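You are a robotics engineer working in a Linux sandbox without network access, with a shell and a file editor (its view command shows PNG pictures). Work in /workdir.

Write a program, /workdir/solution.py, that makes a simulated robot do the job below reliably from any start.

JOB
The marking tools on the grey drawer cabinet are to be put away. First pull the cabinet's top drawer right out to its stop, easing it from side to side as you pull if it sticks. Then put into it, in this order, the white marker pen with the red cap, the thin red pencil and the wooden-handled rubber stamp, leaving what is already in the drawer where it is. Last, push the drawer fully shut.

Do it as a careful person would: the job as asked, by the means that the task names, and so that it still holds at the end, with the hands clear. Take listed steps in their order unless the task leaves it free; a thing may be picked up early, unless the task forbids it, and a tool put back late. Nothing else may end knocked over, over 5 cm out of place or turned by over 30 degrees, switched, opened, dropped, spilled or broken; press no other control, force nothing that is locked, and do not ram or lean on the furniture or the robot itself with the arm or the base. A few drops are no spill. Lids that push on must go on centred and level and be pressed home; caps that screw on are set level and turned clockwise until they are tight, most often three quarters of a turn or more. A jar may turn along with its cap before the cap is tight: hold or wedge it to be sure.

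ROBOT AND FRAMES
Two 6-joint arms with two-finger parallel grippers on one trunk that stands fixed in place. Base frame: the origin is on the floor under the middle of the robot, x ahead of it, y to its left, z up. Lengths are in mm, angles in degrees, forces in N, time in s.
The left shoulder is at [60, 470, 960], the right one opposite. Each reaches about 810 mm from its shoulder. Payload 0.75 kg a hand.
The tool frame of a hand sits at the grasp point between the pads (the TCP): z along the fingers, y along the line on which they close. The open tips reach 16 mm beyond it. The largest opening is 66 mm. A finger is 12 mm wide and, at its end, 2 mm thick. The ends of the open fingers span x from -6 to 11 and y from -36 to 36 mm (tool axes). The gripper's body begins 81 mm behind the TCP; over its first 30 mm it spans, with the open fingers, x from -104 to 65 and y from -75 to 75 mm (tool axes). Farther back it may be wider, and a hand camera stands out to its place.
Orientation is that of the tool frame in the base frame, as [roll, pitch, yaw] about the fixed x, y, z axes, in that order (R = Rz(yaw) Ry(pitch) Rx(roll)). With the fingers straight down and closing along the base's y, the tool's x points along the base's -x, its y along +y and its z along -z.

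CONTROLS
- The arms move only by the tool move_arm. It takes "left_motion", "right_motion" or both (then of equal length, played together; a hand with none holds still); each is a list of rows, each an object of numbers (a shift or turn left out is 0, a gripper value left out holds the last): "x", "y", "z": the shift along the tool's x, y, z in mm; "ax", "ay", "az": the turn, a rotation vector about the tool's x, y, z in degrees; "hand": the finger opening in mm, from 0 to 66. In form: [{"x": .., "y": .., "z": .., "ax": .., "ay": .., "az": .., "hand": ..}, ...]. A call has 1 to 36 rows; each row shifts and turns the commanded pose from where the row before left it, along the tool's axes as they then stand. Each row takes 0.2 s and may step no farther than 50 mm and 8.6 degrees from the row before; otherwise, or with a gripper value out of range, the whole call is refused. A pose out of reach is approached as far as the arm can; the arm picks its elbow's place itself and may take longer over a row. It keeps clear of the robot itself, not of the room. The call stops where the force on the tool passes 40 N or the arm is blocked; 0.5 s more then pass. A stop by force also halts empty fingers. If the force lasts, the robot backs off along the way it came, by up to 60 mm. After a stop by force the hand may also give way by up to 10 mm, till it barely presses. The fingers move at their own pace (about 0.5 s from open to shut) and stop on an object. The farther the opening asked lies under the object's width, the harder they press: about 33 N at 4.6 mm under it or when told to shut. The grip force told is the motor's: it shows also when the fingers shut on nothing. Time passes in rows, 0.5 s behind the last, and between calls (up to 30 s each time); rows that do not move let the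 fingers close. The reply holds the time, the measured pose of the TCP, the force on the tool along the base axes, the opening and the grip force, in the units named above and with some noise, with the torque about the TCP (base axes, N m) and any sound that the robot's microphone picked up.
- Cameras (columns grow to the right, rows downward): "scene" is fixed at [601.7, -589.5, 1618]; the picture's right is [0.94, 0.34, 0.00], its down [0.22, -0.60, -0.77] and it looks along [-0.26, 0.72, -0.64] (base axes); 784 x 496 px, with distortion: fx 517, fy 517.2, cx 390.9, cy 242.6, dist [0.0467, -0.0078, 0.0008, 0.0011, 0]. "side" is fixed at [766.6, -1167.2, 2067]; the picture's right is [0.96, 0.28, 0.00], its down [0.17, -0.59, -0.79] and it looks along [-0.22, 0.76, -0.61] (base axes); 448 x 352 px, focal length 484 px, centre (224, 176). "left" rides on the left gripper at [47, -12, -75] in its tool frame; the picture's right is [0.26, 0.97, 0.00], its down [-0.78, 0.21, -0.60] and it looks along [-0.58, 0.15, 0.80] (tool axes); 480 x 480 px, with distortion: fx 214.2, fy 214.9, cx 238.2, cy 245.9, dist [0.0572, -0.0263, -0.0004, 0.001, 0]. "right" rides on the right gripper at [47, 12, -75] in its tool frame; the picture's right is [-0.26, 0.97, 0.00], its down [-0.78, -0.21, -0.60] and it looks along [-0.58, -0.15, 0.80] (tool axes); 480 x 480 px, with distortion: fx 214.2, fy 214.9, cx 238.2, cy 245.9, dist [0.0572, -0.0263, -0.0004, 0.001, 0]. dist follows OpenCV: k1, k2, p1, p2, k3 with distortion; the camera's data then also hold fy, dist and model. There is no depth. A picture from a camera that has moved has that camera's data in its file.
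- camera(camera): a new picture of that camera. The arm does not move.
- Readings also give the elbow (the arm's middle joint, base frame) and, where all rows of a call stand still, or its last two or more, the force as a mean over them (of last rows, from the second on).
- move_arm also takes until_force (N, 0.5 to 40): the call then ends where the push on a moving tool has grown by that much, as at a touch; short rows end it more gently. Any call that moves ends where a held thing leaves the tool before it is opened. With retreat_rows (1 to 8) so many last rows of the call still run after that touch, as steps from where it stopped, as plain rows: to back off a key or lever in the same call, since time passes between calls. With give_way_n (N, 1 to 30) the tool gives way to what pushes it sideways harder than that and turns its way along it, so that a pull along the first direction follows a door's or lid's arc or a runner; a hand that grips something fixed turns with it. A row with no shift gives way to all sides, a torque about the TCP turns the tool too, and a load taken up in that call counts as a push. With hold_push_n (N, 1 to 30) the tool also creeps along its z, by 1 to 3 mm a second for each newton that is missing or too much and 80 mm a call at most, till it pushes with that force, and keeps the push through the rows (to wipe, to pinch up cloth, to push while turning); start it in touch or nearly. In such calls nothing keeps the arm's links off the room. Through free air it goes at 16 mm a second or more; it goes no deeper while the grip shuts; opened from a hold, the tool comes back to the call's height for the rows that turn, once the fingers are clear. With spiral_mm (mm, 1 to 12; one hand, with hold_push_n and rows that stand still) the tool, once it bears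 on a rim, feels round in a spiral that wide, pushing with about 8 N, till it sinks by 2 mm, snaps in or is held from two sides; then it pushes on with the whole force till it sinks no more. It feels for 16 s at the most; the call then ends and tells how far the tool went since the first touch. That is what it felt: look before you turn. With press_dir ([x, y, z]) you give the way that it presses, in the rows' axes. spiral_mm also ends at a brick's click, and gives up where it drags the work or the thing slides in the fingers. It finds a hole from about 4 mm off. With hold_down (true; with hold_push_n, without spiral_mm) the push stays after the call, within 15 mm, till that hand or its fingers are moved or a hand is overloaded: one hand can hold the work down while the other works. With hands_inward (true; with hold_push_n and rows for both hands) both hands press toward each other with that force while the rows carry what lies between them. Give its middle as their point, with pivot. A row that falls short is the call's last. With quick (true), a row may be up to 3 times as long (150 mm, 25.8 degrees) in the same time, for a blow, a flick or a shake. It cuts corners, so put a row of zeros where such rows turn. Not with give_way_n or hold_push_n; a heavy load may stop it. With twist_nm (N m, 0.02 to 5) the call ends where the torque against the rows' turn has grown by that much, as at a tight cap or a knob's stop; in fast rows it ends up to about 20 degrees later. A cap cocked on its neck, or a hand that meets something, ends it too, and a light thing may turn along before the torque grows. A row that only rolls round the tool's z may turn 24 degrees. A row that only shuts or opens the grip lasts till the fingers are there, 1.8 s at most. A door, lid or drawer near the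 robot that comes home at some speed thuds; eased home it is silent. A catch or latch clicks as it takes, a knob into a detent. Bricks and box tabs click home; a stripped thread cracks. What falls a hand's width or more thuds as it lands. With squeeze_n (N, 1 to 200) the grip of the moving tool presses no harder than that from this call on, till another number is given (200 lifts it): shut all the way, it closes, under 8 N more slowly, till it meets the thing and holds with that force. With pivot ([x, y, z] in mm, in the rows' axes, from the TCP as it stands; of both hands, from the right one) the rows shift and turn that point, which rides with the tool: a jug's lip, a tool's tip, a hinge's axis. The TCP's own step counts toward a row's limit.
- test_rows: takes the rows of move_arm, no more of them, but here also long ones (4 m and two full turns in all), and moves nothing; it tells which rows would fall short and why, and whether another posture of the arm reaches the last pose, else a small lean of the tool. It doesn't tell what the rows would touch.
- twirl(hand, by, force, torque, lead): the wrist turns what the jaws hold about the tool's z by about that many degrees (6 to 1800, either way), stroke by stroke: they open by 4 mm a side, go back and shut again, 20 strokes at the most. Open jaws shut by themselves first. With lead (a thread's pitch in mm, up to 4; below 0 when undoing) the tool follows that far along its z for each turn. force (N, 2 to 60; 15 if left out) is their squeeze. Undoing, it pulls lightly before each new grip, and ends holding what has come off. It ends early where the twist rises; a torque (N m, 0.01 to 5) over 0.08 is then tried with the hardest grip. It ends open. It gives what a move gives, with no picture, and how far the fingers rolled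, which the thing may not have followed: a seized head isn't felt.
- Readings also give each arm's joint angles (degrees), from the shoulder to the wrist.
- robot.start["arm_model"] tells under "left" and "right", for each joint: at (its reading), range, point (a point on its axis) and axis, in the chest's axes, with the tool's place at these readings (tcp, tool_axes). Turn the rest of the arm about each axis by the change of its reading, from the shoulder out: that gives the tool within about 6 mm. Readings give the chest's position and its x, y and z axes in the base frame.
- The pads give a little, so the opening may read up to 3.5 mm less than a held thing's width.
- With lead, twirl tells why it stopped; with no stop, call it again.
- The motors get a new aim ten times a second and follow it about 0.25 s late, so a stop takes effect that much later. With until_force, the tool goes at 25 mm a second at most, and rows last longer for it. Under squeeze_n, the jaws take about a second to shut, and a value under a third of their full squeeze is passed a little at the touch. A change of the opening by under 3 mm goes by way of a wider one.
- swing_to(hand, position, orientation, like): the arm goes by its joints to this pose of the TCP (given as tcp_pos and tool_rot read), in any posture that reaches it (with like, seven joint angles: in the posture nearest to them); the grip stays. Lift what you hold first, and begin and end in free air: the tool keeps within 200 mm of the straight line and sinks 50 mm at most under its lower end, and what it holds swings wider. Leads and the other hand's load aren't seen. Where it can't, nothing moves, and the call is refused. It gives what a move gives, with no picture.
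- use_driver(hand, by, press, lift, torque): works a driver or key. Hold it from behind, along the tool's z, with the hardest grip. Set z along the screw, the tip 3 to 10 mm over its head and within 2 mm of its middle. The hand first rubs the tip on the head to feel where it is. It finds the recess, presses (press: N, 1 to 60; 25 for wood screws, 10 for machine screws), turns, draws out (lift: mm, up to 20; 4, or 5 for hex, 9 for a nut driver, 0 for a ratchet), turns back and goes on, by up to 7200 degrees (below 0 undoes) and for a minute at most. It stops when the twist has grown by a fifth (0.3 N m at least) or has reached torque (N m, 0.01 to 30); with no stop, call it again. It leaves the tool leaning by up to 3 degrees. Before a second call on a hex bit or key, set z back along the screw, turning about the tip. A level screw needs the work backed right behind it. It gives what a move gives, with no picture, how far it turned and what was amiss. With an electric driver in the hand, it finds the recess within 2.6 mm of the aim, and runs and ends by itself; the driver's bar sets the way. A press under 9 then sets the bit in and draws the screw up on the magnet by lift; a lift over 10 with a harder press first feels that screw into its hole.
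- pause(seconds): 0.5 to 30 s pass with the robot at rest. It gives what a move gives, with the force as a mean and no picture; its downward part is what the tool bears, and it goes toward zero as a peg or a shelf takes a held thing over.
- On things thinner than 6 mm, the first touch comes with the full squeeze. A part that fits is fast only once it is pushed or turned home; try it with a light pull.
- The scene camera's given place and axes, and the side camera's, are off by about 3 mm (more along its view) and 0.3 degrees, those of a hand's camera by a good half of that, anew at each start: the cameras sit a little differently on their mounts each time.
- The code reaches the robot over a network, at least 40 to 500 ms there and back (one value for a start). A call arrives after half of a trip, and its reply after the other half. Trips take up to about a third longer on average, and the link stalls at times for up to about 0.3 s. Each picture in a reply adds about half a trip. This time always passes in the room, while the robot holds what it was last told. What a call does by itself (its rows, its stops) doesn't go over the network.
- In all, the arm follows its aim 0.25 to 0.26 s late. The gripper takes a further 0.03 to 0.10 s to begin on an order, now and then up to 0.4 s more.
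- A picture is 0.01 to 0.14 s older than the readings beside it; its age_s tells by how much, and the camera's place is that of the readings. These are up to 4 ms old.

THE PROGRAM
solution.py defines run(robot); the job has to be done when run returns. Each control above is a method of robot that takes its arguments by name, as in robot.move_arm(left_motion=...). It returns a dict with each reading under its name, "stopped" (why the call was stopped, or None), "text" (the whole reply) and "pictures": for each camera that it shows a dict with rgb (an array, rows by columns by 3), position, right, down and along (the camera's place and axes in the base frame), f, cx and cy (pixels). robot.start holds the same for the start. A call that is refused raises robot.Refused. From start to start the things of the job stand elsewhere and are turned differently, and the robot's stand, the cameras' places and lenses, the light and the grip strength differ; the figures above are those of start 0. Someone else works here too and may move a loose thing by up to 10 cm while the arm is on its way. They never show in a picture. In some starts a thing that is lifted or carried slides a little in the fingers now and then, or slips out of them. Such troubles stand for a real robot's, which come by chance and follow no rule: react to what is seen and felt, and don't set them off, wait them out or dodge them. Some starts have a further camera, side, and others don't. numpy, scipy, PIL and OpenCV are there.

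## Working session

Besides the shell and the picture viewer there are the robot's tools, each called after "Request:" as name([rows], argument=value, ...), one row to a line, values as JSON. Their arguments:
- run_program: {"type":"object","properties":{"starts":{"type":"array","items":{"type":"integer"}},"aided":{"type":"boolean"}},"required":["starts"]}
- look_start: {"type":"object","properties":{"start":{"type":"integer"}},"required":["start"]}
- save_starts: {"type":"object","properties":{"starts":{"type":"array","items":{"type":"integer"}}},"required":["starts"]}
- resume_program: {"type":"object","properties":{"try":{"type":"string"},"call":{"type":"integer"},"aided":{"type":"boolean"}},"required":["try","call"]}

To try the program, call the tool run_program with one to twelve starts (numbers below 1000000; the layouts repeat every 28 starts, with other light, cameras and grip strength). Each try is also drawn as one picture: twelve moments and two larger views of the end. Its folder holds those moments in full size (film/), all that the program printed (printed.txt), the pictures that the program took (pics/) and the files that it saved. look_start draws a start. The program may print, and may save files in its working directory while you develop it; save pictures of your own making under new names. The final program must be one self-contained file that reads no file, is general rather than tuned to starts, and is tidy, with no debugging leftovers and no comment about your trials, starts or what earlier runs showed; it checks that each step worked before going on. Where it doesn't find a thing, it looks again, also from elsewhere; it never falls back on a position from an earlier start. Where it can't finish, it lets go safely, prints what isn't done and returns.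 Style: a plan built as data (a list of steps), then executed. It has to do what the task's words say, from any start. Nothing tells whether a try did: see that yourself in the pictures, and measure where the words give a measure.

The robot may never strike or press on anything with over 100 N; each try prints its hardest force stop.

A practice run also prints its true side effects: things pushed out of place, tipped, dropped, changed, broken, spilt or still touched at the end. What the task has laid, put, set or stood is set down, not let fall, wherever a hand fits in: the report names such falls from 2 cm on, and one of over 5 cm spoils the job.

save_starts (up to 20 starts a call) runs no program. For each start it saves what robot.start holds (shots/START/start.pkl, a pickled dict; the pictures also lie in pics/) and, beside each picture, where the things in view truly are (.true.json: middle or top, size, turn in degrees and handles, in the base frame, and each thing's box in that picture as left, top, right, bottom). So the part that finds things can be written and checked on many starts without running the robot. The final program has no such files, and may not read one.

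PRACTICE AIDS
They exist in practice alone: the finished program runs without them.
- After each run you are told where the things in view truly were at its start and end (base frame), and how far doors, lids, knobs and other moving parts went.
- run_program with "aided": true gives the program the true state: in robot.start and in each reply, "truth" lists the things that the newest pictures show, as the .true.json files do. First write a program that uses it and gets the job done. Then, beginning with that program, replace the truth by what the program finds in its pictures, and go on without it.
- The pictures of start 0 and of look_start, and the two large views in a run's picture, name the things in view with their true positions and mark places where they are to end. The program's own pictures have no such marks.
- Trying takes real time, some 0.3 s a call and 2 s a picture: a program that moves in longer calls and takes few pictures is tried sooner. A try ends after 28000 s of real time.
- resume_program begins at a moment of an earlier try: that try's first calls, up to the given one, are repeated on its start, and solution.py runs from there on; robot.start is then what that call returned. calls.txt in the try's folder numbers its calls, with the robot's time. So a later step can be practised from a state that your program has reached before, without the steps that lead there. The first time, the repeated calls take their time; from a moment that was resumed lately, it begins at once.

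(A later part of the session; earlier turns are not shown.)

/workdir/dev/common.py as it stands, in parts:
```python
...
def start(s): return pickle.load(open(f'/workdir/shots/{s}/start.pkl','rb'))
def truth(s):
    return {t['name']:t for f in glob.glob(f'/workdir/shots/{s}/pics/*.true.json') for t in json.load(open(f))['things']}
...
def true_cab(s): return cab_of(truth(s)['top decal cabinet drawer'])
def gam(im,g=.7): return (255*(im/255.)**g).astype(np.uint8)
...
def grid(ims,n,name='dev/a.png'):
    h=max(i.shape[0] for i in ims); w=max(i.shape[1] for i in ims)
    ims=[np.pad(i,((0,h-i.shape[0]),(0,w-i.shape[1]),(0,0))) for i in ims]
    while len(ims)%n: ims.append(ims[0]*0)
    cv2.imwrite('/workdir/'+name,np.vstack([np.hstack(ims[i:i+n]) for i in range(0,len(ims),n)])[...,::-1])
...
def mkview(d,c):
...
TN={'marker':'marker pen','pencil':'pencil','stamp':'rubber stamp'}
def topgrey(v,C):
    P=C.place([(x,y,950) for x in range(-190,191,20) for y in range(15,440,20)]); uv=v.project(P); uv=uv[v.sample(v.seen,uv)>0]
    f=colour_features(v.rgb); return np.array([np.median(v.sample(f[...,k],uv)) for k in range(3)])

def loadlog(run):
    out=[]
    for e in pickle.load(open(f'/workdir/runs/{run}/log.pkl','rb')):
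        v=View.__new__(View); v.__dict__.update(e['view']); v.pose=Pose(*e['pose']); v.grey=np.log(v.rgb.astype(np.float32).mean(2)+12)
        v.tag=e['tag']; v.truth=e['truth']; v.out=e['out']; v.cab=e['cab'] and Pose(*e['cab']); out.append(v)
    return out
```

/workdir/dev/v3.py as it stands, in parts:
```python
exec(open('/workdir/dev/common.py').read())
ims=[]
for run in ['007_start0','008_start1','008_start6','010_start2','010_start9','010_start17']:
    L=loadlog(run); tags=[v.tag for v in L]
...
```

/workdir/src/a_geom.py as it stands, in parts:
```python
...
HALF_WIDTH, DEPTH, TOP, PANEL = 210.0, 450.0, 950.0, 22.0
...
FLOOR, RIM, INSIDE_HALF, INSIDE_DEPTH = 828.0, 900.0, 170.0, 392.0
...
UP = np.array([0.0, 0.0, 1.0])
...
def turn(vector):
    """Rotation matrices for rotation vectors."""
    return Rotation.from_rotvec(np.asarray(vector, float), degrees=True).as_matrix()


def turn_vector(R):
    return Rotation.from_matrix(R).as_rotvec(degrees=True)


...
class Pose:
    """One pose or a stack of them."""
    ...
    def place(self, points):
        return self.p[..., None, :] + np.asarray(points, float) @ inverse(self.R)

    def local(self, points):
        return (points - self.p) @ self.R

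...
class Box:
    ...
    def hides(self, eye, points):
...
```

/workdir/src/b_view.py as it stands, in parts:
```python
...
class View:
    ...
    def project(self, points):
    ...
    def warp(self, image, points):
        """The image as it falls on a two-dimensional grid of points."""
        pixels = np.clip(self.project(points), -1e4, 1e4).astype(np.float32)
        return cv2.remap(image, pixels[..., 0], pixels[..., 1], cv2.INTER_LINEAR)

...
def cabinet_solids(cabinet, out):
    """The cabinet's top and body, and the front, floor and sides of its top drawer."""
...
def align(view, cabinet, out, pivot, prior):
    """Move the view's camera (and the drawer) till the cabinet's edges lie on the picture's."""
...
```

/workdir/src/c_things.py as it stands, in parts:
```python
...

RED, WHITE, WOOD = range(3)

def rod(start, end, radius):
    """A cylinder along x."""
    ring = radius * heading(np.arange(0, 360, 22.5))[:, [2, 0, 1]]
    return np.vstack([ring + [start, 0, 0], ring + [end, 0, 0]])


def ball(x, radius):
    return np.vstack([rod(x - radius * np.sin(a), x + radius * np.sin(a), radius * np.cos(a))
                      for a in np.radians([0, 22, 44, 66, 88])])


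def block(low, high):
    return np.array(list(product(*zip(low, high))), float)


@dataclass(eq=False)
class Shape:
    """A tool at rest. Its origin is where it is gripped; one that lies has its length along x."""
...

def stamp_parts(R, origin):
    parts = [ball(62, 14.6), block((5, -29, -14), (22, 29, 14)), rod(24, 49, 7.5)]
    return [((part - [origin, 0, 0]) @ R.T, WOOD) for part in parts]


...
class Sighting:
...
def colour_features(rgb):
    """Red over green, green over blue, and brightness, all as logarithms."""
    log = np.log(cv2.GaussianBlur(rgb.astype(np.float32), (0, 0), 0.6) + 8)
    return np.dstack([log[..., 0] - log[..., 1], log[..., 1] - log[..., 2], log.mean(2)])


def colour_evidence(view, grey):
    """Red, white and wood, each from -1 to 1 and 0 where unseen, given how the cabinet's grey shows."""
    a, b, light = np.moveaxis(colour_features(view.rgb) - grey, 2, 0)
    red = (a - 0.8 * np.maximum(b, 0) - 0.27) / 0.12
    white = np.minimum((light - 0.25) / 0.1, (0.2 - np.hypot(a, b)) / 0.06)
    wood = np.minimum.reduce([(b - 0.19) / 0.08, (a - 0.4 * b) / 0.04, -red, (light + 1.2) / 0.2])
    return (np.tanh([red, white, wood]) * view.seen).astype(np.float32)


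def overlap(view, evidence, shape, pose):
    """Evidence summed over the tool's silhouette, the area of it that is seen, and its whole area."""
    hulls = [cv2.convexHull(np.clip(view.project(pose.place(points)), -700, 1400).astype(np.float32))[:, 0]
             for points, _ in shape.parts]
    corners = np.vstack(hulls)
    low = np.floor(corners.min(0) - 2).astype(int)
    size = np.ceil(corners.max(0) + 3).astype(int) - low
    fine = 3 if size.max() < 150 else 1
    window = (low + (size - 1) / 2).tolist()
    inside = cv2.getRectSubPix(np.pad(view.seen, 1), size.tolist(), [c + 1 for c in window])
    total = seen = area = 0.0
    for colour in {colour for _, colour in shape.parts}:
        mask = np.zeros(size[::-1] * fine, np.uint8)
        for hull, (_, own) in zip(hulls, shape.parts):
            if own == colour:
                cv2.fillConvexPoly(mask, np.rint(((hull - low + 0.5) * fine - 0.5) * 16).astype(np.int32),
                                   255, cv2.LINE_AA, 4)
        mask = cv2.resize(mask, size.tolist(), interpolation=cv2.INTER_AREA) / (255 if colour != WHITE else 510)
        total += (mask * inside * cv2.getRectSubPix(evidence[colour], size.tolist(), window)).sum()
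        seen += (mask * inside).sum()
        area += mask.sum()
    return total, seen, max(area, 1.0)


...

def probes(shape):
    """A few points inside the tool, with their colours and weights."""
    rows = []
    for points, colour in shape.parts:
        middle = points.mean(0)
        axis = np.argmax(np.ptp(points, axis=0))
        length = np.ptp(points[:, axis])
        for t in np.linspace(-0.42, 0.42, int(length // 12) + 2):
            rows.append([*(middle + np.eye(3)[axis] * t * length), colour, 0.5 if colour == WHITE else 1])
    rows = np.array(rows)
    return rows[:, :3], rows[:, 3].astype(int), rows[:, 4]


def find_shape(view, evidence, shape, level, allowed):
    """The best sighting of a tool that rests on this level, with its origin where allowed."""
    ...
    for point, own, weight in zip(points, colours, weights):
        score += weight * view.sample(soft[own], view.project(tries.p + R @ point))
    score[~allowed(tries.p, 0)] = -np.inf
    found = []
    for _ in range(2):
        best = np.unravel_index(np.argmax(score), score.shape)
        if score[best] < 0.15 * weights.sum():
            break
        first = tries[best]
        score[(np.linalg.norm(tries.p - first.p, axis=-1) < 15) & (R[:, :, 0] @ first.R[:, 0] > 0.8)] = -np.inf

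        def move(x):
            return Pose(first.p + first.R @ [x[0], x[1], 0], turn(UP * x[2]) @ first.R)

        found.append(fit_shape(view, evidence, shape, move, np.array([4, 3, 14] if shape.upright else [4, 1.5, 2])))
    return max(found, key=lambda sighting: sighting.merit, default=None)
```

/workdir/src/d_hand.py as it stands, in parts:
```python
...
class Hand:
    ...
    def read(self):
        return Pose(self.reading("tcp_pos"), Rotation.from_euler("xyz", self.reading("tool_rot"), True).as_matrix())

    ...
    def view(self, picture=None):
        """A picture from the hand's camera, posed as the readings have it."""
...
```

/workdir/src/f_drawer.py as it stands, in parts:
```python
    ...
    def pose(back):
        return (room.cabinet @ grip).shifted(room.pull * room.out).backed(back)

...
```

View /workdir/dev/a.png

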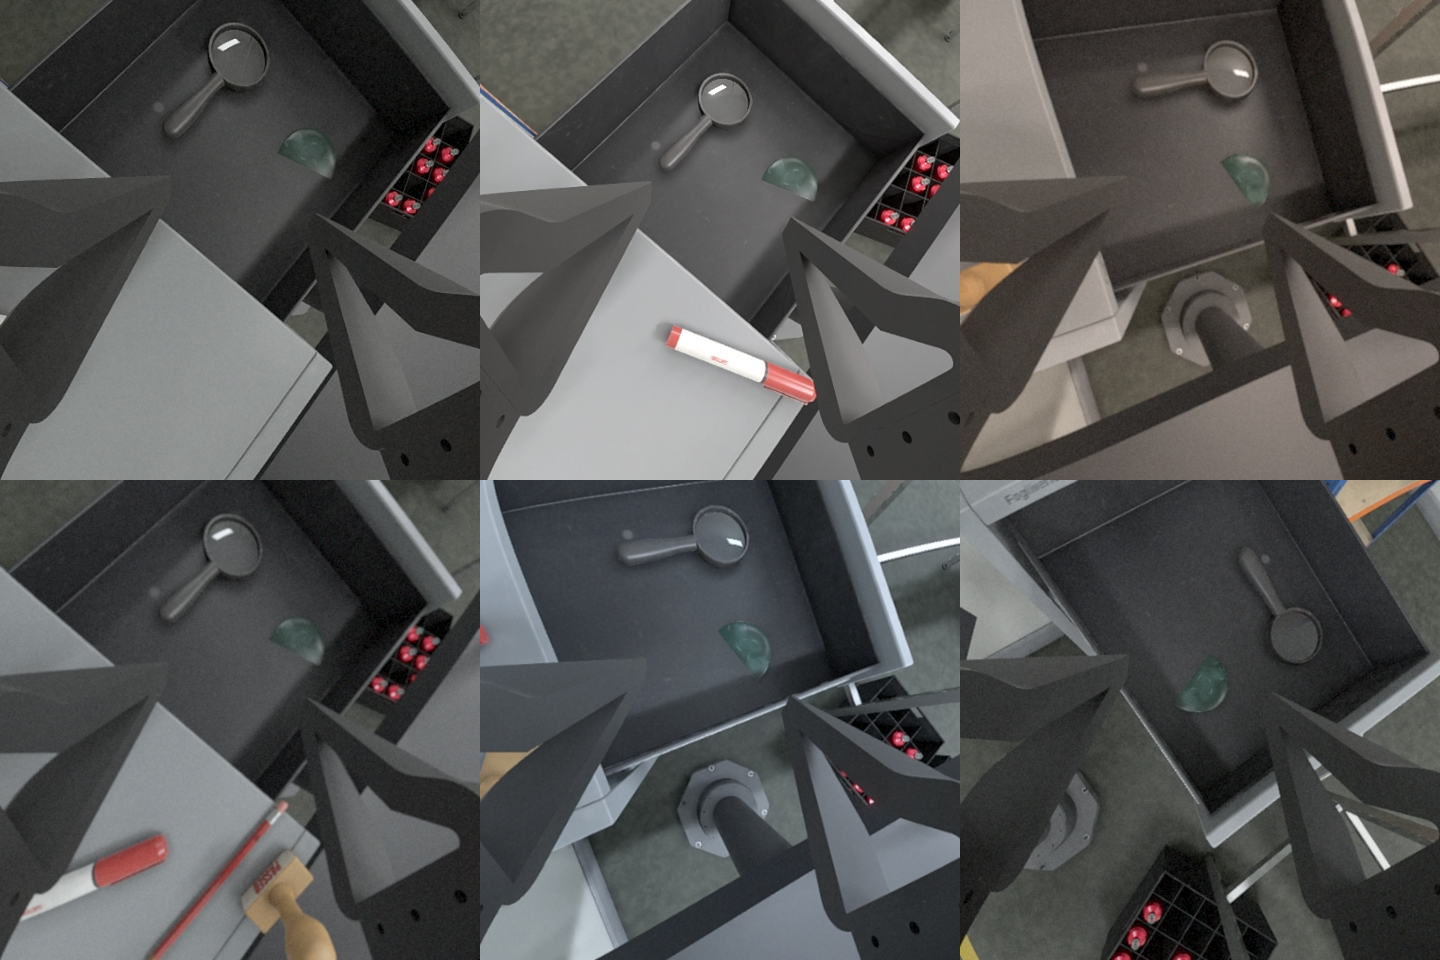

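```bash
cd /workdir && cat > dev/v4.py <<'E'
exec(open('/workdir/dev/common.py').read())
def rough_map(v,P,solids):
    seen=v.warp(cv2.erode(v.seen,np.ones((3,3),np.uint8),borderValue=0),P)>0
    for s in solids: seen&=~s.hides(v.pose.p,P)
    f=v.warp(colour_features(v.rgb),P)
    w=seen.astype(np.float32)
    def blur(x,s): return cv2.GaussianBlur(x*w,(0,0),s)/np.maximum(cv2.GaussianBlur(w,(0,0),s),1e-3)
    band=blur(f[...,2],.9)-blur(f[...,2],2.2)
    tex=np.sqrt(blur(band**2,1.5))
    col=np.hypot(*[blur(f[...,k],1.5)-np.median(f[...,k][seen]) for k in (0,1)])
    return seen,tex,col
def show(v,P,solids):
    seen,tex,col=rough_map(v,P,solids)
    m=np.median(tex[seen]); print(getattr(v,'tag',''),round(m,4),np.percentile(tex[seen],[25,75,90,99]).round(3).tolist(),np.percentile(col[seen],[50,75,90,99]).round(3).tolist())
    im=gam(v.warp(v.rgb,P),.6)
    t=np.dstack([np.clip(tex/0.03*255,0,255),np.clip(col/.2*255,0,255),(~seen)*120]).astype(np.uint8); t[~seen,:2]=0
    return np.hstack([im,t])[::-1]
ims=[]
if sys.argv[1]=='d':
  for run in ['007_start0','008_start1','008_start6','010_start2','010_start9','010_start17']:
    L=loadlog(run); tags=[v.tag for v in L]
    i=tags.index('scene1')
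    for v in L[i:i+2]:
        x,y=np.meshgrid(np.arange(-170,171,2.),np.arange(-350,43,2.))
        P=v.cab.place(np.dstack([x,y,0*x+FLOOR+1]).reshape(-1,3)).reshape(*x.shape,3)
        ims.append(show(v,P,cabinet_solids(v.cab,v.out)))
else:
  for s in map(int,sys.argv[2:]):
    d=start(s); C=true_cab(s)
    for c in ('scene','left'):
        v=mkview(d,c); align(v,C,0,v.pivot if c=='left' else v.pose.p,(5,5,5,2.8,2.8,2.8,1) if c=='left' else (3,3,3,.3,.3,.3,1))
        x,y=np.meshgrid(np.arange(-210,211,2.),np.arange(0,451,2.))
        P=C.place(np.dstack([x,y,0*x+TOP+1]).reshape(-1,3)).reshape(*x.shape,3)
        ims.append(show(v,P,[]))
grid(ims,4)
E
python dev/v4.py d; cp dev/a.png dev/b.png; python dev/v4.py t 0 2 4 8 12 14 19 24
```

```text
scene1 0.0112 [0.008, 0.021, 0.057, 0.184] [0.015, 0.025, 0.037, 0.289]
look5 0.0167 [0.01, 0.035, 0.088, 0.228] [0.012, 0.021, 0.037, 0.256]
scene1 0.0123 [0.008, 0.031, 0.067, 0.183] [0.013, 0.023, 0.036, 0.333]
look3 0.011 [0.005, 0.034, 0.077, 0.176] [0.008, 0.017, 0.03, 0.247]
scene1 0.0136 [0.009, 0.026, 0.062, 0.185] [0.016, 0.027, 0.04, 0.317]
look3 0.0167 [0.011, 0.034, 0.08, 0.181] [0.013, 0.022, 0.038, 0.279]
scene1 0.0214 [0.014, 0.041, 0.066, 0.141] [0.022, 0.034, 0.05, 0.302]
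look3 0.0183 [0.011, 0.036, 0.077, 0.17] [0.013, 0.022, 0.037, 0.24]
scene1 0.0164 [0.012, 0.026, 0.064, 0.197] [0.02, 0.031, 0.045, 0.294]
look5 0.0111 [0.007, 0.03, 0.077, 0.174] [0.013, 0.02, 0.033, 0.305]
scene1 0.0119 [0.008, 0.021, 0.054, 0.167] [0.018, 0.028, 0.044, 0.277]
look5 0.0169 [0.013, 0.028, 0.057, 0.124] [0.02, 0.031, 0.044, 0.309]
 0.0038 [0.002, 0.014, 0.04, 0.179] [0.008, 0.012, 0.101, 0.517]
 0.0058 [0.004, 0.018, 0.047, 0.11] [0.009, 0.013, 0.059, 0.563]
 0.0064 [0.005, 0.019, 0.053, 0.12] [0.01, 0.016, 0.206, 0.768]
 0.0056 [0.004, 0.019, 0.046, 0.098] [0.008, 0.012, 0.076, 0.642]
 0.0072 [0.005, 0.017, 0.045, 0.16] [0.01, 0.016, 0.083, 0.593]
 0.0063 [0.004, 0.018, 0.047, 0.11] [0.008, 0.013, 0.031, 0.573]
 0.0032 [0.002, 0.018, 0.044, 0.142] [0.007, 0.013, 0.075, 0.528]
 0.005 [0.003, 0.017, 0.042, 0.106] [0.008, 0.012, 0.042, 0.573]
 0.0033 [0.002, 0.016, 0.042, 0.193] [0.006, 0.01, 0.075, 0.59]
 0.0029 [0.002, 0.015, 0.048, 0.13] [0.006, 0.009, 0.027, 0.499]
 0.0065 [0.004, 0.018, 0.054, 0.183] [0.01, 0.016, 0.084, 0.563]
 0.0059 [0.004, 0.015, 0.052, 0.133] [0.007, 0.011, 0.022, 0.661]
 0.0032 [0.002, 0.014, 0.038, 0.173] [0.008, 0.013, 0.103, 0.549]
 0.0025 [0.002, 0.008, 0.027, 0.083] [0.007, 0.01, 0.016, 0.549]
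 0.0048 [0.003, 0.023, 0.053, 0.165] [0.008, 0.012, 0.111, 0.565]
 0.004 [0.003, 0.014, 0.037, 0.104] [0.007, 0.011, 0.061, 0.557]
```

View /workdir/dev/b.png

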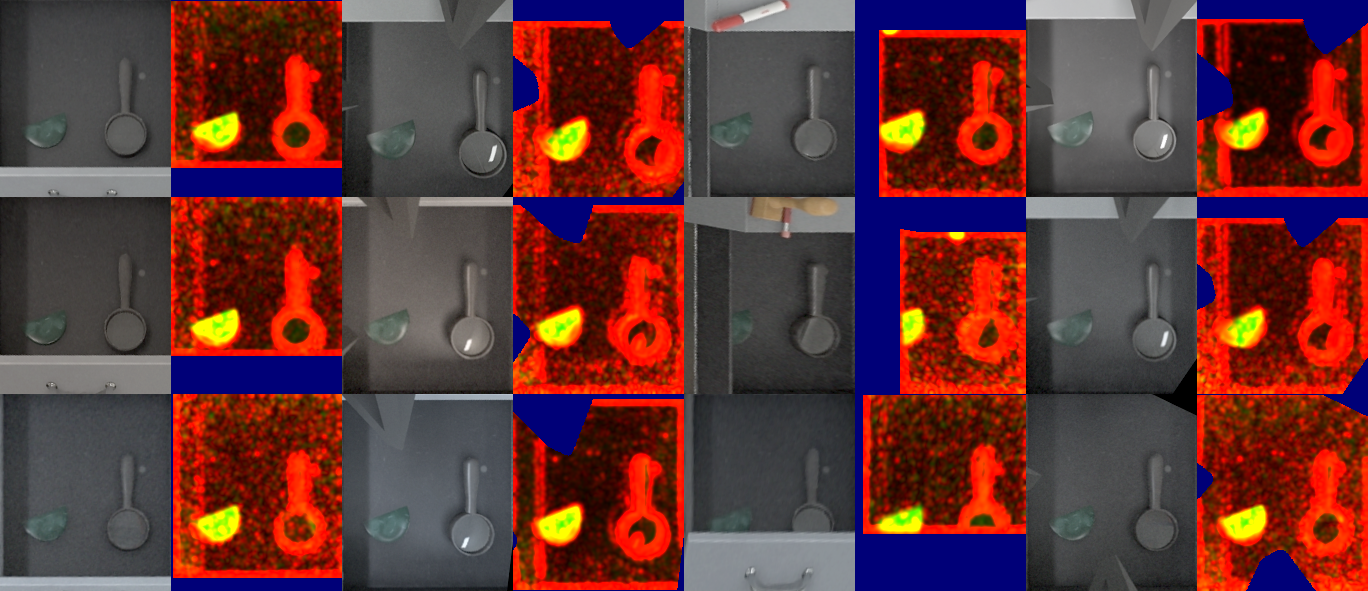

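View /workdir/dev/a.png

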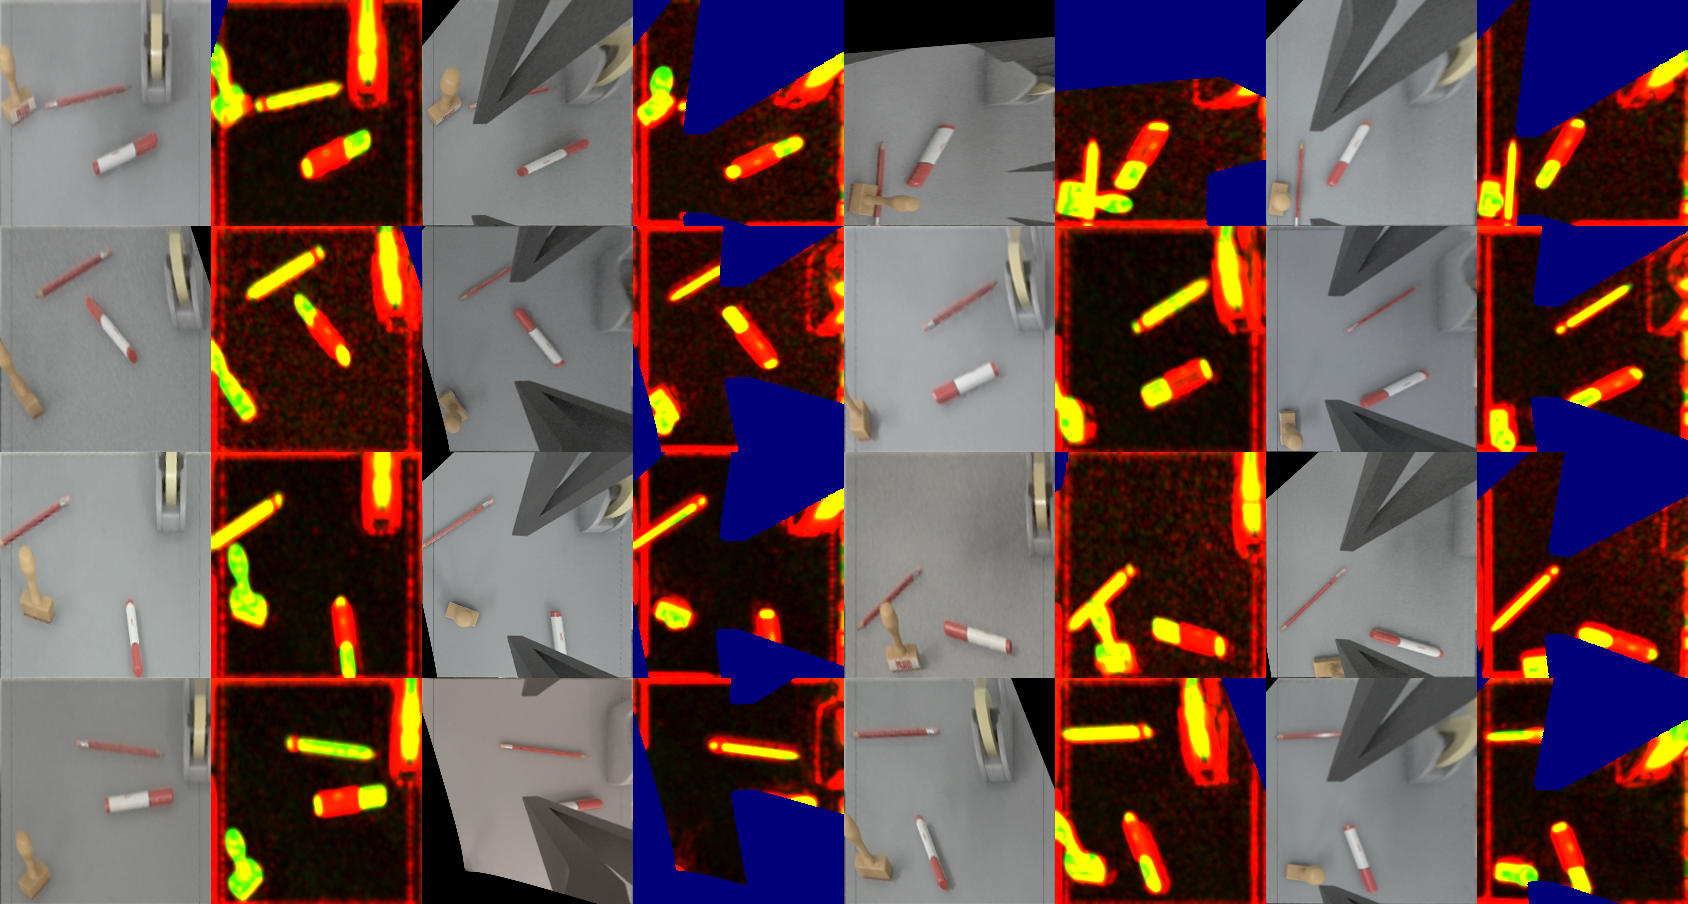

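```bash
cd /workdir && cp -r src dev/src_bak1 && python - <<'E'
import re
s=open('src/c_things.py').read()
a=s.index('def stamp_parts'); b=s.index('@dataclass\nclass Sighting')
s=s[:a]+'''def stamp_parts(R):
    parts = [ball(0, 14.6), block((-57, -29, -14), (-40, 29, 14)), rod(-38, -13, 7.5)]
    return [(part @ R.T, WOOD) for part in parts]


SHAPES = {
    "marker": [Shape([(rod(20, 67, 9), RED), (rod(-59, 18, 8.5), WHITE), (rod(-67, -60, 8), RED)],
                     (-68, -9, -9), (68, 9, 9), 17.5, (0, -14, 14, -28, 28, -42, 42))],
    "pencil": [Shape([(rod(-69, 69, 3.8), RED)],
                     (-90, -4, -4), (90, 4, 4), 7.5, (0, -15, 15, -30, 30, -45, 45, -58, 58))],
    "stamp": [Shape(stamp_parts(turn([0, 0, 90]) @ turn([0, -90, 0])), (-30, -15, -62), (30, 15, 15), 29, upright=True),
              Shape(stamp_parts(np.eye(3)), (-62, -30, -15), (15, 30, 15), 29)],
}


'''+s[b:]
a=s.index('def overlap'); b=s.index('def probes')
s=s[:a]+'''def silhouettes(view, shape, pose):
    return [cv2.convexHull(np.clip(view.project(pose.place(points)), -700, 1400).astype(np.float32))[:, 0]
            for points, _ in shape.parts]


def overlap(view, evidence, shape, pose):
    """Evidence summed over the tool's silhouette, the area of it that is seen, and its whole area."""
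    hulls = silhouettes(view, shape, pose)
    corners = np.vstack(hulls)
    low = np.floor(corners.min(0) - 2).astype(int)
    size = np.ceil(corners.max(0) + 3).astype(int) - low
    fine = 3 if size.max() < 150 else 1
    window = (low + (size - 1) / 2).tolist()
    inside = cv2.getRectSubPix(np.pad(view.seen, 1), size.tolist(), [c + 1 for c in window])
    total = seen = area = 0.0
    for colour in {colour for _, colour in shape.parts}:
        mask = np.zeros(size[::-1] * fine, np.uint8)
        for hull, (_, own) in zip(hulls, shape.parts):
            if own == colour:
                cv2.fillConvexPoly(mask, np.rint(((hull - low + 0.5) * fine - 0.5) * 16).astype(np.int32),
                                   255, cv2.LINE_AA, 4)
        mask = cv2.resize(mask, size.tolist(), interpolation=cv2.INTER_AREA) / (255 if colour != WHITE else 510)
        total += (mask * inside * cv2.getRectSubPix(evidence[colour], size.tolist(), window)).sum()
        seen += (mask * inside).sum()
        area += mask.sum()
    return total, seen, max(area, 1.0)


def spill(view, evidence, shape, pose):
    """How much of the tool's colour lies in a band round its silhouette, from 0 to 1."""
    outside = np.ones_like(view.seen)
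    for hull in silhouettes(view, shape, pose):
        cv2.fillConvexPoly(outside, np.rint(hull).astype(np.int32), 0)
    pixel = np.linalg.norm(pose.p - view.pose.p) / view.lens[0, 0]
    away = cv2.distanceTransform(outside, cv2.DIST_L2, 3)
    band = (away > 1.5 + 1.5 / pixel) & (away < 3 + 4 / pixel) & (view.seen > 0)
    return np.maximum(evidence[shape.parts[0][1]][band], 0).sum() / max(band.sum(), 1)


def fit_shape(view, evidence, shape, first):
    """The best sighting of the tool on the same level near this pose."""
    steps = np.array([4, 3, 14] if shape.upright else [4, 1.5, 2])
    area = overlap(view, evidence, shape, first)[2]

    def move(x):
        x, y, yaw = x * steps
        return Pose(first.p + first.R @ [x, y, 0], turn(UP * yaw) @ first.R)

    def loss(x):
        return -overlap(view, evidence, shape, move(x))[0] / area + 2e-4 * x @ x

    search = dict(initial_simplex=np.vstack([np.zeros(3), np.eye(3)]), xatol=0.04, fatol=1e-3, maxfev=200)
    pose = move(optimize.minimize(loss, np.zeros(3), method="Nelder-Mead", options=search).x)
    total, seen, area = overlap(view, evidence, shape, pose)
    return Sighting(shape, pose, total / max(seen, 1.0) - 1.5 * spill(view, evidence, shape, pose), seen / area)


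'''+s[b:]
a=s.index('        first = tries[best]')
s=s[:a]+'''        first = tries[best]
        score[(np.linalg.norm(tries.p - first.p, axis=-1) < 15) & (R[:, :, 0] @ first.R[:, 0] > 0.8)] = -np.inf
        found.append(fit_shape(view, evidence, shape, first))
    return max(found, key=lambda sighting: sighting.merit, default=None)
'''
open('src/c_things.py','w').write(s)
E
cat > dev/t7.py <<'E'
exec(open('/workdir/dev/common.py').read())
c=sys.argv[1]
for s in map(int,sys.argv[2:]):
    d=start(s); C=true_cab(s); t=time.time()
    if c not in d['pictures']: continue
    v=mkview(d,c); T=truth(s)
    f=align(v,C,0,v.pivot if c=='left' else v.pose.p,(5,5,5,2.8,2.8,2.8,1) if c=='left' else (3,3,3,.3,.3,.3,1))
    ev=colour_evidence(v,topgrey(v,C)); o=f'{s:2d}'
    for n in SHAPES:
        tt=T[TN[n]]
        def allowed(P,m):
            L=C.local(P); return (abs(L[...,0])<215+m)&(abs(L[...,1]-225)<230+m)
        def other(P,m):
            return allowed(P,m)&(np.linalg.norm((P-tt['centre'])[...,:2],axis=-1)>(90 if n!='stamp' else 60))
        sh=SHAPES[n][0]
        r=find_shape(v,ev,sh,950,allowed)
        if r is None: o+=f' | {n[:3]} none'
        else:
            e=(r.pose.p-tt['centre'])@turn(UP*tt['yaw']); da=(turn_vector(r.pose.R)[2]-tt['yaw']+90)%180-90
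            o+=f' | {n[:3]} {e[0]:.0f},{e[1]:.0f},{da:.0f} q{r.quality:.2f} s{r.seen:.1f}'
        r=find_shape(v,ev,sh,950,other)
        if r and r.quality>.1: o+=f' F{r.quality:.2f}/{r.seen:.1f}'
        if n=='stamp':
            r=find_shape(v,ev,SHAPES[n][1],950,allowed)
            if r: o+=f' ly{r.quality:.2f}/{r.seen:.1f}'
    print(o)
E
(python dev/t7.py scene $(seq 0 27) > dev/o1.txt &  python dev/t7.py left $(seq 0 27) > dev/o2.txt; wait); cat dev/o1.txt; echo; cat dev/o2.txt
```

```text
 0 | mar 0,2,0 q0.61 s1.0 | pen 5,1,0 q0.66 s1.0 | sta 1,6,29 q0.46 s1.0 ly0.20/1.0
 1 | mar -3,1,-0 q0.68 s1.0 | pen none | sta 1,-2,1 q0.90 s0.6 ly0.01/1.0
 2 | mar -3,3,-0 q0.65 s1.0 | pen 7,-2,1 q0.52 s1.0 | sta 2,1,-1 q0.90 s1.0 ly0.55/1.0
 3 | mar 0,-0,-0 q0.83 s1.0 | pen 10,1,1 q0.59 s1.0 | sta 1,2,0 q0.84 s1.0 ly0.17/1.0
 4 | mar 1,0,-0 q0.45 s1.0 | pen 5,-2,1 q0.73 s1.0 | sta 0,0,1 q0.85 s1.0 F0.85/1.0 ly-0.07/1.0
 5 | mar -2,1,-0 q0.47 s1.0 | pen 5,1,-0 q0.77 s1.0 | sta -0,1,2 q0.84 s1.0 ly0.50/1.0
 6 | mar -3,1,0 q0.36 s1.0 | pen -5,-0,1 q0.49 s1.0 | sta 1,-0,3 q0.82 s1.0 F0.81/1.0 ly-0.06/1.0
 7 | mar -2,2,1 q0.54 s1.0 | pen 6,2,-0 q0.75 s1.0 | sta 1,5,26 q0.47 s1.0 ly0.19/1.0
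 8 | mar -1,-0,0 q0.68 s1.0 | pen 7,2,0 q0.67 s1.0 | sta 1,-0,5 q0.83 s1.0 F0.83/1.0 ly0.14/1.0
 9 | mar 1,1,-0 q0.54 s1.0 | pen 9,-0,-0 q0.69 s1.0 | sta -0,4,-13 q0.63 s1.0 ly0.42/1.0
10 | mar 0,1,0 q0.64 s1.0 | pen 7,0,-0 q0.80 s0.5 | sta -1,5,-24 q0.50 s1.0 ly0.46/1.0
11 | mar -2,2,0 q0.61 s1.0 | pen 13,-0,0 q0.59 s1.0 | sta 0,1,1 q0.83 s1.0 ly0.49/1.0
12 | mar -2,1,0 q0.52 s1.0 | pen 3,-1,1 q0.76 s1.0 | sta -0,1,-3 q0.85 s1.0 ly0.17/1.0
13 | mar -2,1,0 q0.58 s1.0 | pen 1,1,0 q0.75 s1.0 | sta -1,4,-16 q0.62 s1.0 ly0.51/1.0
14 | mar 0,0,-0 q0.68 s1.0 | pen 2,-0,-0 q0.44 s1.0 | sta -1,6,-32 q0.40 s1.0 ly0.24/1.0
15 | mar -2,1,1 q0.62 s1.0 | pen 10,-1,0 q0.74 s1.0 | sta -1,1,-7 q0.66 s1.0 F0.66/1.0 ly-0.04/1.0
16 | mar 2,3,-0 q0.65 s1.0 | pen 16,-1,0 q0.42 s1.0 | sta -0,5,9 q0.32 s1.0 ly0.27/1.0
17 | mar 1,-0,0 q0.42 s1.0 | pen 8,-2,-0 q0.49 s1.0 | sta 0,0,7 q0.81 s1.0 ly0.31/1.0
18 | mar 1,1,-1 q0.60 s1.0 | pen 4,1,-0 q0.86 s1.0 | sta -0,0,2 q0.86 s1.0 F0.86/1.0 ly0.15/1.0
19 | mar 1,3,-1 q0.83 s1.0 | pen 5,1,-1 q0.77 s1.0 | sta 1,1,3 q0.86 s1.0 ly0.49/1.0
20 | mar -1,2,-0 q0.75 s1.0 | pen -3,-0,0 q0.62 s1.0 | sta 0,3,-2 q0.81 s1.0 ly0.09/1.0
21 | mar -2,-1,-0 q0.49 s1.0 | pen 3,-1,0 q0.53 s1.0 | sta 2,4,21 q0.57 s1.0 ly0.03/1.0
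22 | mar -1,3,-1 q0.77 s1.0 | pen 4,-1,-0 q0.71 s1.0 | sta 1,1,3 q0.83 s1.0 ly0.33/1.0
23 | mar -4,1,0 q0.37 s1.0 | pen -8,0,0 q0.50 s1.0 | sta 1,1,5 q0.79 s1.0 F0.79/1.0 ly-0.08/1.0
24 | mar -3,1,1 q0.43 s1.0 | pen 7,-1,0 q0.71 s1.0 | sta -1,2,-4 q0.84 s1.0 ly0.30/1.0
25 | mar 1,1,-0 q0.42 s1.0 | pen -1,-1,-0 q0.70 s1.0 | sta 0,1,-1 q0.87 s1.0 ly0.30/1.0
26 | mar 2,2,-0 q0.69 s1.0 | pen 4,-1,0 q0.81 s1.0 | sta -0,-0,1 q0.88 s1.0 ly-0.01/1.0
27 | mar 1,2,-1 q0.68 s1.0 | pen 1,-0,1 q0.55 s1.0 | sta -0,1,6 q0.74 s1.0 ly0.01/1.0

 0 | mar 1,2,-0 q0.44 s1.0 | pen none | sta 2,2,7 q0.78 s1.0 ly0.28/1.0
 1 | mar -2,0,-0 q0.78 s1.0 | pen 5,5,-0 q0.91 s0.6 | sta 0,-4,2 q0.93 s1.0 ly0.44/1.0
 2 | mar -2,1,-1 q0.72 s1.0 | pen 8,-0,0 q0.89 s1.0 | sta 1,-0,-0 q0.92 s1.0 ly-0.02/1.0
 3 | mar -1,2,-2 q0.58 s1.0 | pen -271,-158,-52 q0.52 s0.3 F0.52/0.3 | sta 1,1,1 q0.91 s0.9 ly0.42/0.8
 4 | mar -0,1,-1 q0.78 s1.0 | pen 1,-0,0 q0.93 s0.8 | sta 0,0,-4 q0.86 s1.0 ly0.42/0.8
 5 | mar -3,3,0 q0.64 s1.0 | pen 4,3,-0 q0.89 s0.7 | sta -2,-2,1 q0.88 s1.0 ly0.14/1.0
 6 | mar -1,22,-20 q0.79 s0.3 | pen -5,1,-0 q0.67 s0.8 | sta -2,3,-13 q0.68 s1.0 ly0.58/1.0
 7 | mar 4,-1,0 q0.64 s1.0 | pen 5,-3,0 q0.93 s0.8 | sta 306,-90,16 q0.01 s1.0 ly0.13/1.0
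 8 | mar -1,0,-0 q0.60 s0.9 | pen 9,1,0 q0.79 s1.0 F0.58/0.3 | sta -1,1,3 q0.87 s1.0 ly0.22/1.0
 9 | mar 0,36,-0 q0.50 s1.0 F0.73/0.1 | pen none | sta -17,-8,11 q0.62 s1.0 ly0.18/1.0
10 | mar 2,1,0 q0.46 s1.0 | pen none | sta 1,3,3 q0.83 s1.0 ly0.28/1.0
11 | mar -1,3,-1 q0.70 s1.0 | pen 10,-1,-0 q0.80 s1.0 | sta -2,-0,-3 q0.86 s1.0 ly0.42/1.0
12 | mar -223,-252,-70 q-0.46 s0.5 | pen 2,-2,0 q0.84 s1.0 | sta 1,-1,-1 q0.91 s1.0 ly0.28/1.0
13 | mar none | pen 5,1,0 q0.95 s1.0 | sta 388,277,16 q-0.18 s1.0 ly0.10/1.0
14 | mar -2,-0,-1 q0.58 s1.0 | pen 2,-1,-0 q0.95 s1.0 | sta 0,1,-2 q0.90 s0.7 ly0.54/0.5
15 | mar -0,1,1 q0.69 s1.0 | pen none | sta -1,2,2 q0.85 s1.0 ly0.46/0.8
16 | mar 2,3,-0 q0.38 s1.0 | pen none | sta 291,-63,-16 q-0.10 s1.0 ly0.00/1.0
17 | mar 1,-1,0 q0.64 s1.0 | pen 2,-2,0 q0.80 s0.8 F0.46/0.4 | sta -2,1,-18 q0.60 s1.0 ly0.34/1.0
18 | mar 1,-1,0 q0.81 s0.8 | pen 8,2,-0 q0.95 s1.0 | sta -2,5,-14 q0.67 s1.0 ly0.60/1.0
19 | mar 0,7,-5 q0.85 s0.2 | pen 9,1,-0 q0.93 s1.0 F0.87/0.2 | sta -327,179,17 q0.41 s0.2 F0.41/0.2 ly0.33/0.2
20 | mar -40,257,-35 q-0.53 s0.8 | pen 7,-2,1 q0.79 s0.9 | sta 1,1,1 q0.91 s1.0 ly0.41/1.0
21 | mar 0,1,-1 q0.69 s1.0 | pen 1,2,-0 q0.89 s0.6 F0.43/0.4 | sta -0,-0,-2 q0.87 s1.0 ly0.18/1.0
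22 | mar 1,2,-1 q0.59 s1.0 | pen 6,-2,-0 q0.82 s0.7 | sta -3,1,-2 q0.90 s1.0 ly0.33/1.0
23 | mar -1,1,1 q0.64 s1.0 | pen none | sta 0,0,-2 q0.88 s1.0 F0.20/1.0 ly0.55/1.0
24 | mar -1,3,1 q0.82 s1.0 | pen 2,0,1 q0.57 s0.8 F0.52/0.4 | sta -0,-3,-1 q0.95 s1.0 ly0.32/0.9
25 | mar -2,1,0 q0.74 s1.0 | pen none | sta -2,1,-1 q0.93 s1.0 ly0.54/0.7
26 | mar 1,1,-0 q0.60 s1.0 | pen 1,0,-0 q0.91 s0.4 | sta -114,-327,60 q0.03 s1.0 ly0.08/1.0
27 | mar 2,2,-0 q0.39 s1.0 | pen none | sta 2,-1,-1 q0.91 s1.0 ly0.62/1.0
```

```bash
cd /workdir && python - <<'E'
s=open('src/c_things.py').read()
s=s.replace("RED, WHITE, WOOD = range(3)","RED, WHITE, WOOD, WARM = range(4)")
s=s.replace('''    parts = [ball(0, 14.6), block((-57, -29, -14), (-40, 29, 14)), rod(-38, -13, 7.5)]
    return [(part @ R.T, WOOD) for part in parts]
''','''    parts = [(ball(0, 14.6), WOOD), (rod(-38, -13, 7.5), WOOD), (block((-57, -29, -14), (-40, 29, 14)), WARM)]
    return [(points @ R.T, colour) for points, colour in parts]
''')
s=s.replace('''    """Red, white and wood, each from -1 to 1 and 0 where unseen, given how the cabinet's grey shows."""''','''    """Red, white, wood and either warm hue, from -1 to 1 and 0 where unseen, given how plain grey shows."""''')
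s=s.replace('''    return (np.tanh([red, white, wood]) * view.seen)''','''    warm = np.minimum((a + b - 0.26) / 0.1, (a - 0.4 * b) / 0.04)
    return (np.tanh([red, white, wood, warm]) * view.seen)''')
open('src/c_things.py','w').write(s)
E
(python dev/t7.py scene 0 7 9 10 13 14 15 16 21 1 2 > dev/o1.txt &  python dev/t7.py left 6 9 17 18 3 14 22 > dev/o2.txt; wait); cat dev/o1.txt; echo; cat dev/o2.txt
```

```text
 0 | mar 0,2,0 q0.61 s1.0 | pen 5,1,0 q0.66 s1.0 | sta 2,5,83 q0.50 s1.0 ly0.35/1.0
 7 | mar -2,2,1 q0.54 s1.0 | pen 6,2,-0 q0.75 s1.0 | sta 1,4,84 q0.53 s1.0 ly0.38/1.0
 9 | mar 1,1,-0 q0.54 s1.0 | pen 9,-0,-0 q0.69 s1.0 | sta -0,2,-11 q0.83 s1.0 F0.19/1.0 ly0.64/1.0
10 | mar 0,1,0 q0.64 s1.0 | pen 7,0,-0 q0.80 s0.5 | sta -0,2,-17 q0.76 s1.0 ly0.69/1.0
13 | mar -2,1,0 q0.58 s1.0 | pen 1,1,0 q0.75 s1.0 | sta -1,2,-18 q0.83 s1.0 ly0.74/1.0
14 | mar 0,0,-0 q0.68 s1.0 | pen 2,-0,-0 q0.44 s1.0 | sta -1,3,-31 q0.69 s1.0 ly0.34/1.0
15 | mar -2,1,1 q0.62 s1.0 | pen 10,-1,0 q0.74 s1.0 | sta 1,-0,-3 q0.82 s1.0 F0.82/1.0 ly0.09/1.0
16 | mar 2,3,-0 q0.65 s1.0 | pen 16,-1,0 q0.42 s1.0 | sta 0,2,-37 q0.64 s1.0 ly0.31/1.0
21 | mar -2,-1,-0 q0.49 s1.0 | pen 3,-1,0 q0.53 s1.0 | sta 1,2,17 q0.82 s1.0 ly0.37/1.0
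 1 | mar -3,1,-0 q0.68 s1.0 | pen none | sta 3,-1,-1 q0.91 s0.6 F0.11/1.0 ly0.15/1.0
 2 | mar -3,3,-0 q0.65 s1.0 | pen 7,-2,1 q0.52 s1.0 | sta 2,-2,-6 q0.97 s1.0 ly0.44/1.0

 6 | mar -1,22,-20 q0.79 s0.3 | pen -5,1,-0 q0.67 s0.8 | sta -2,2,-13 q0.84 s1.0 ly0.75/1.0
 9 | mar 0,36,-0 q0.50 s1.0 F0.73/0.1 | pen none | sta -18,-9,9 q0.78 s1.0 F0.15/1.0 ly0.24/1.0
17 | mar 1,-1,0 q0.64 s1.0 | pen 2,-2,0 q0.80 s0.8 F0.46/0.4 | sta -1,-1,-14 q0.79 s1.0 ly0.52/1.0
18 | mar 1,-1,0 q0.81 s0.8 | pen 8,2,-0 q0.95 s1.0 | sta -2,3,-11 q0.83 s1.0 F0.20/1.0 ly0.74/1.0
 3 | mar -1,2,-2 q0.58 s1.0 | pen -271,-158,-52 q0.52 s0.3 F0.52/0.3 | sta 2,1,1 q0.95 s0.9 F0.32/1.0 ly0.47/0.8
14 | mar -2,-0,-1 q0.58 s1.0 | pen 2,-1,-0 q0.95 s1.0 | sta -0,2,-0 q0.94 s0.7 F0.16/1.0 ly0.50/1.0
22 | mar 1,2,-1 q0.59 s1.0 | pen 6,-2,-0 q0.82 s0.7 | sta -1,0,-1 q0.95 s1.0 F0.27/1.0 ly0.38/1.0
```

```bash
cd /workdir && cat > dev/v5.py <<'E'
exec(open('/workdir/dev/common.py').read())
ims=[]
for s,c in [(0,'scene'),(7,'scene'),(14,'scene'),(16,'scene'),(10,'scene'),(6,'left'),(18,'left'),(17,'left')]:
    d=start(s); C=true_cab(s); v=mkview(d,c); T=truth(s)['rubber stamp']
    u=v.project(np.array(T['centre'])).astype(int); r=28 if c=='scene' else 45
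    ev=colour_evidence(v,topgrey(v,C))
    def crop(im): return cv2.resize(cv2.getRectSubPix(im,(2*r,2*r),tuple(map(float,u))),(280,280),interpolation=cv2.INTER_NEAREST)
    ims+=[crop(v.rgb),crop(np.dstack([ev[3],ev[2],ev[1]]).clip(0).__mul__(255).astype(np.uint8))]
grid(ims,6)
E
python dev/v5.py
```

```text
(no output)
```

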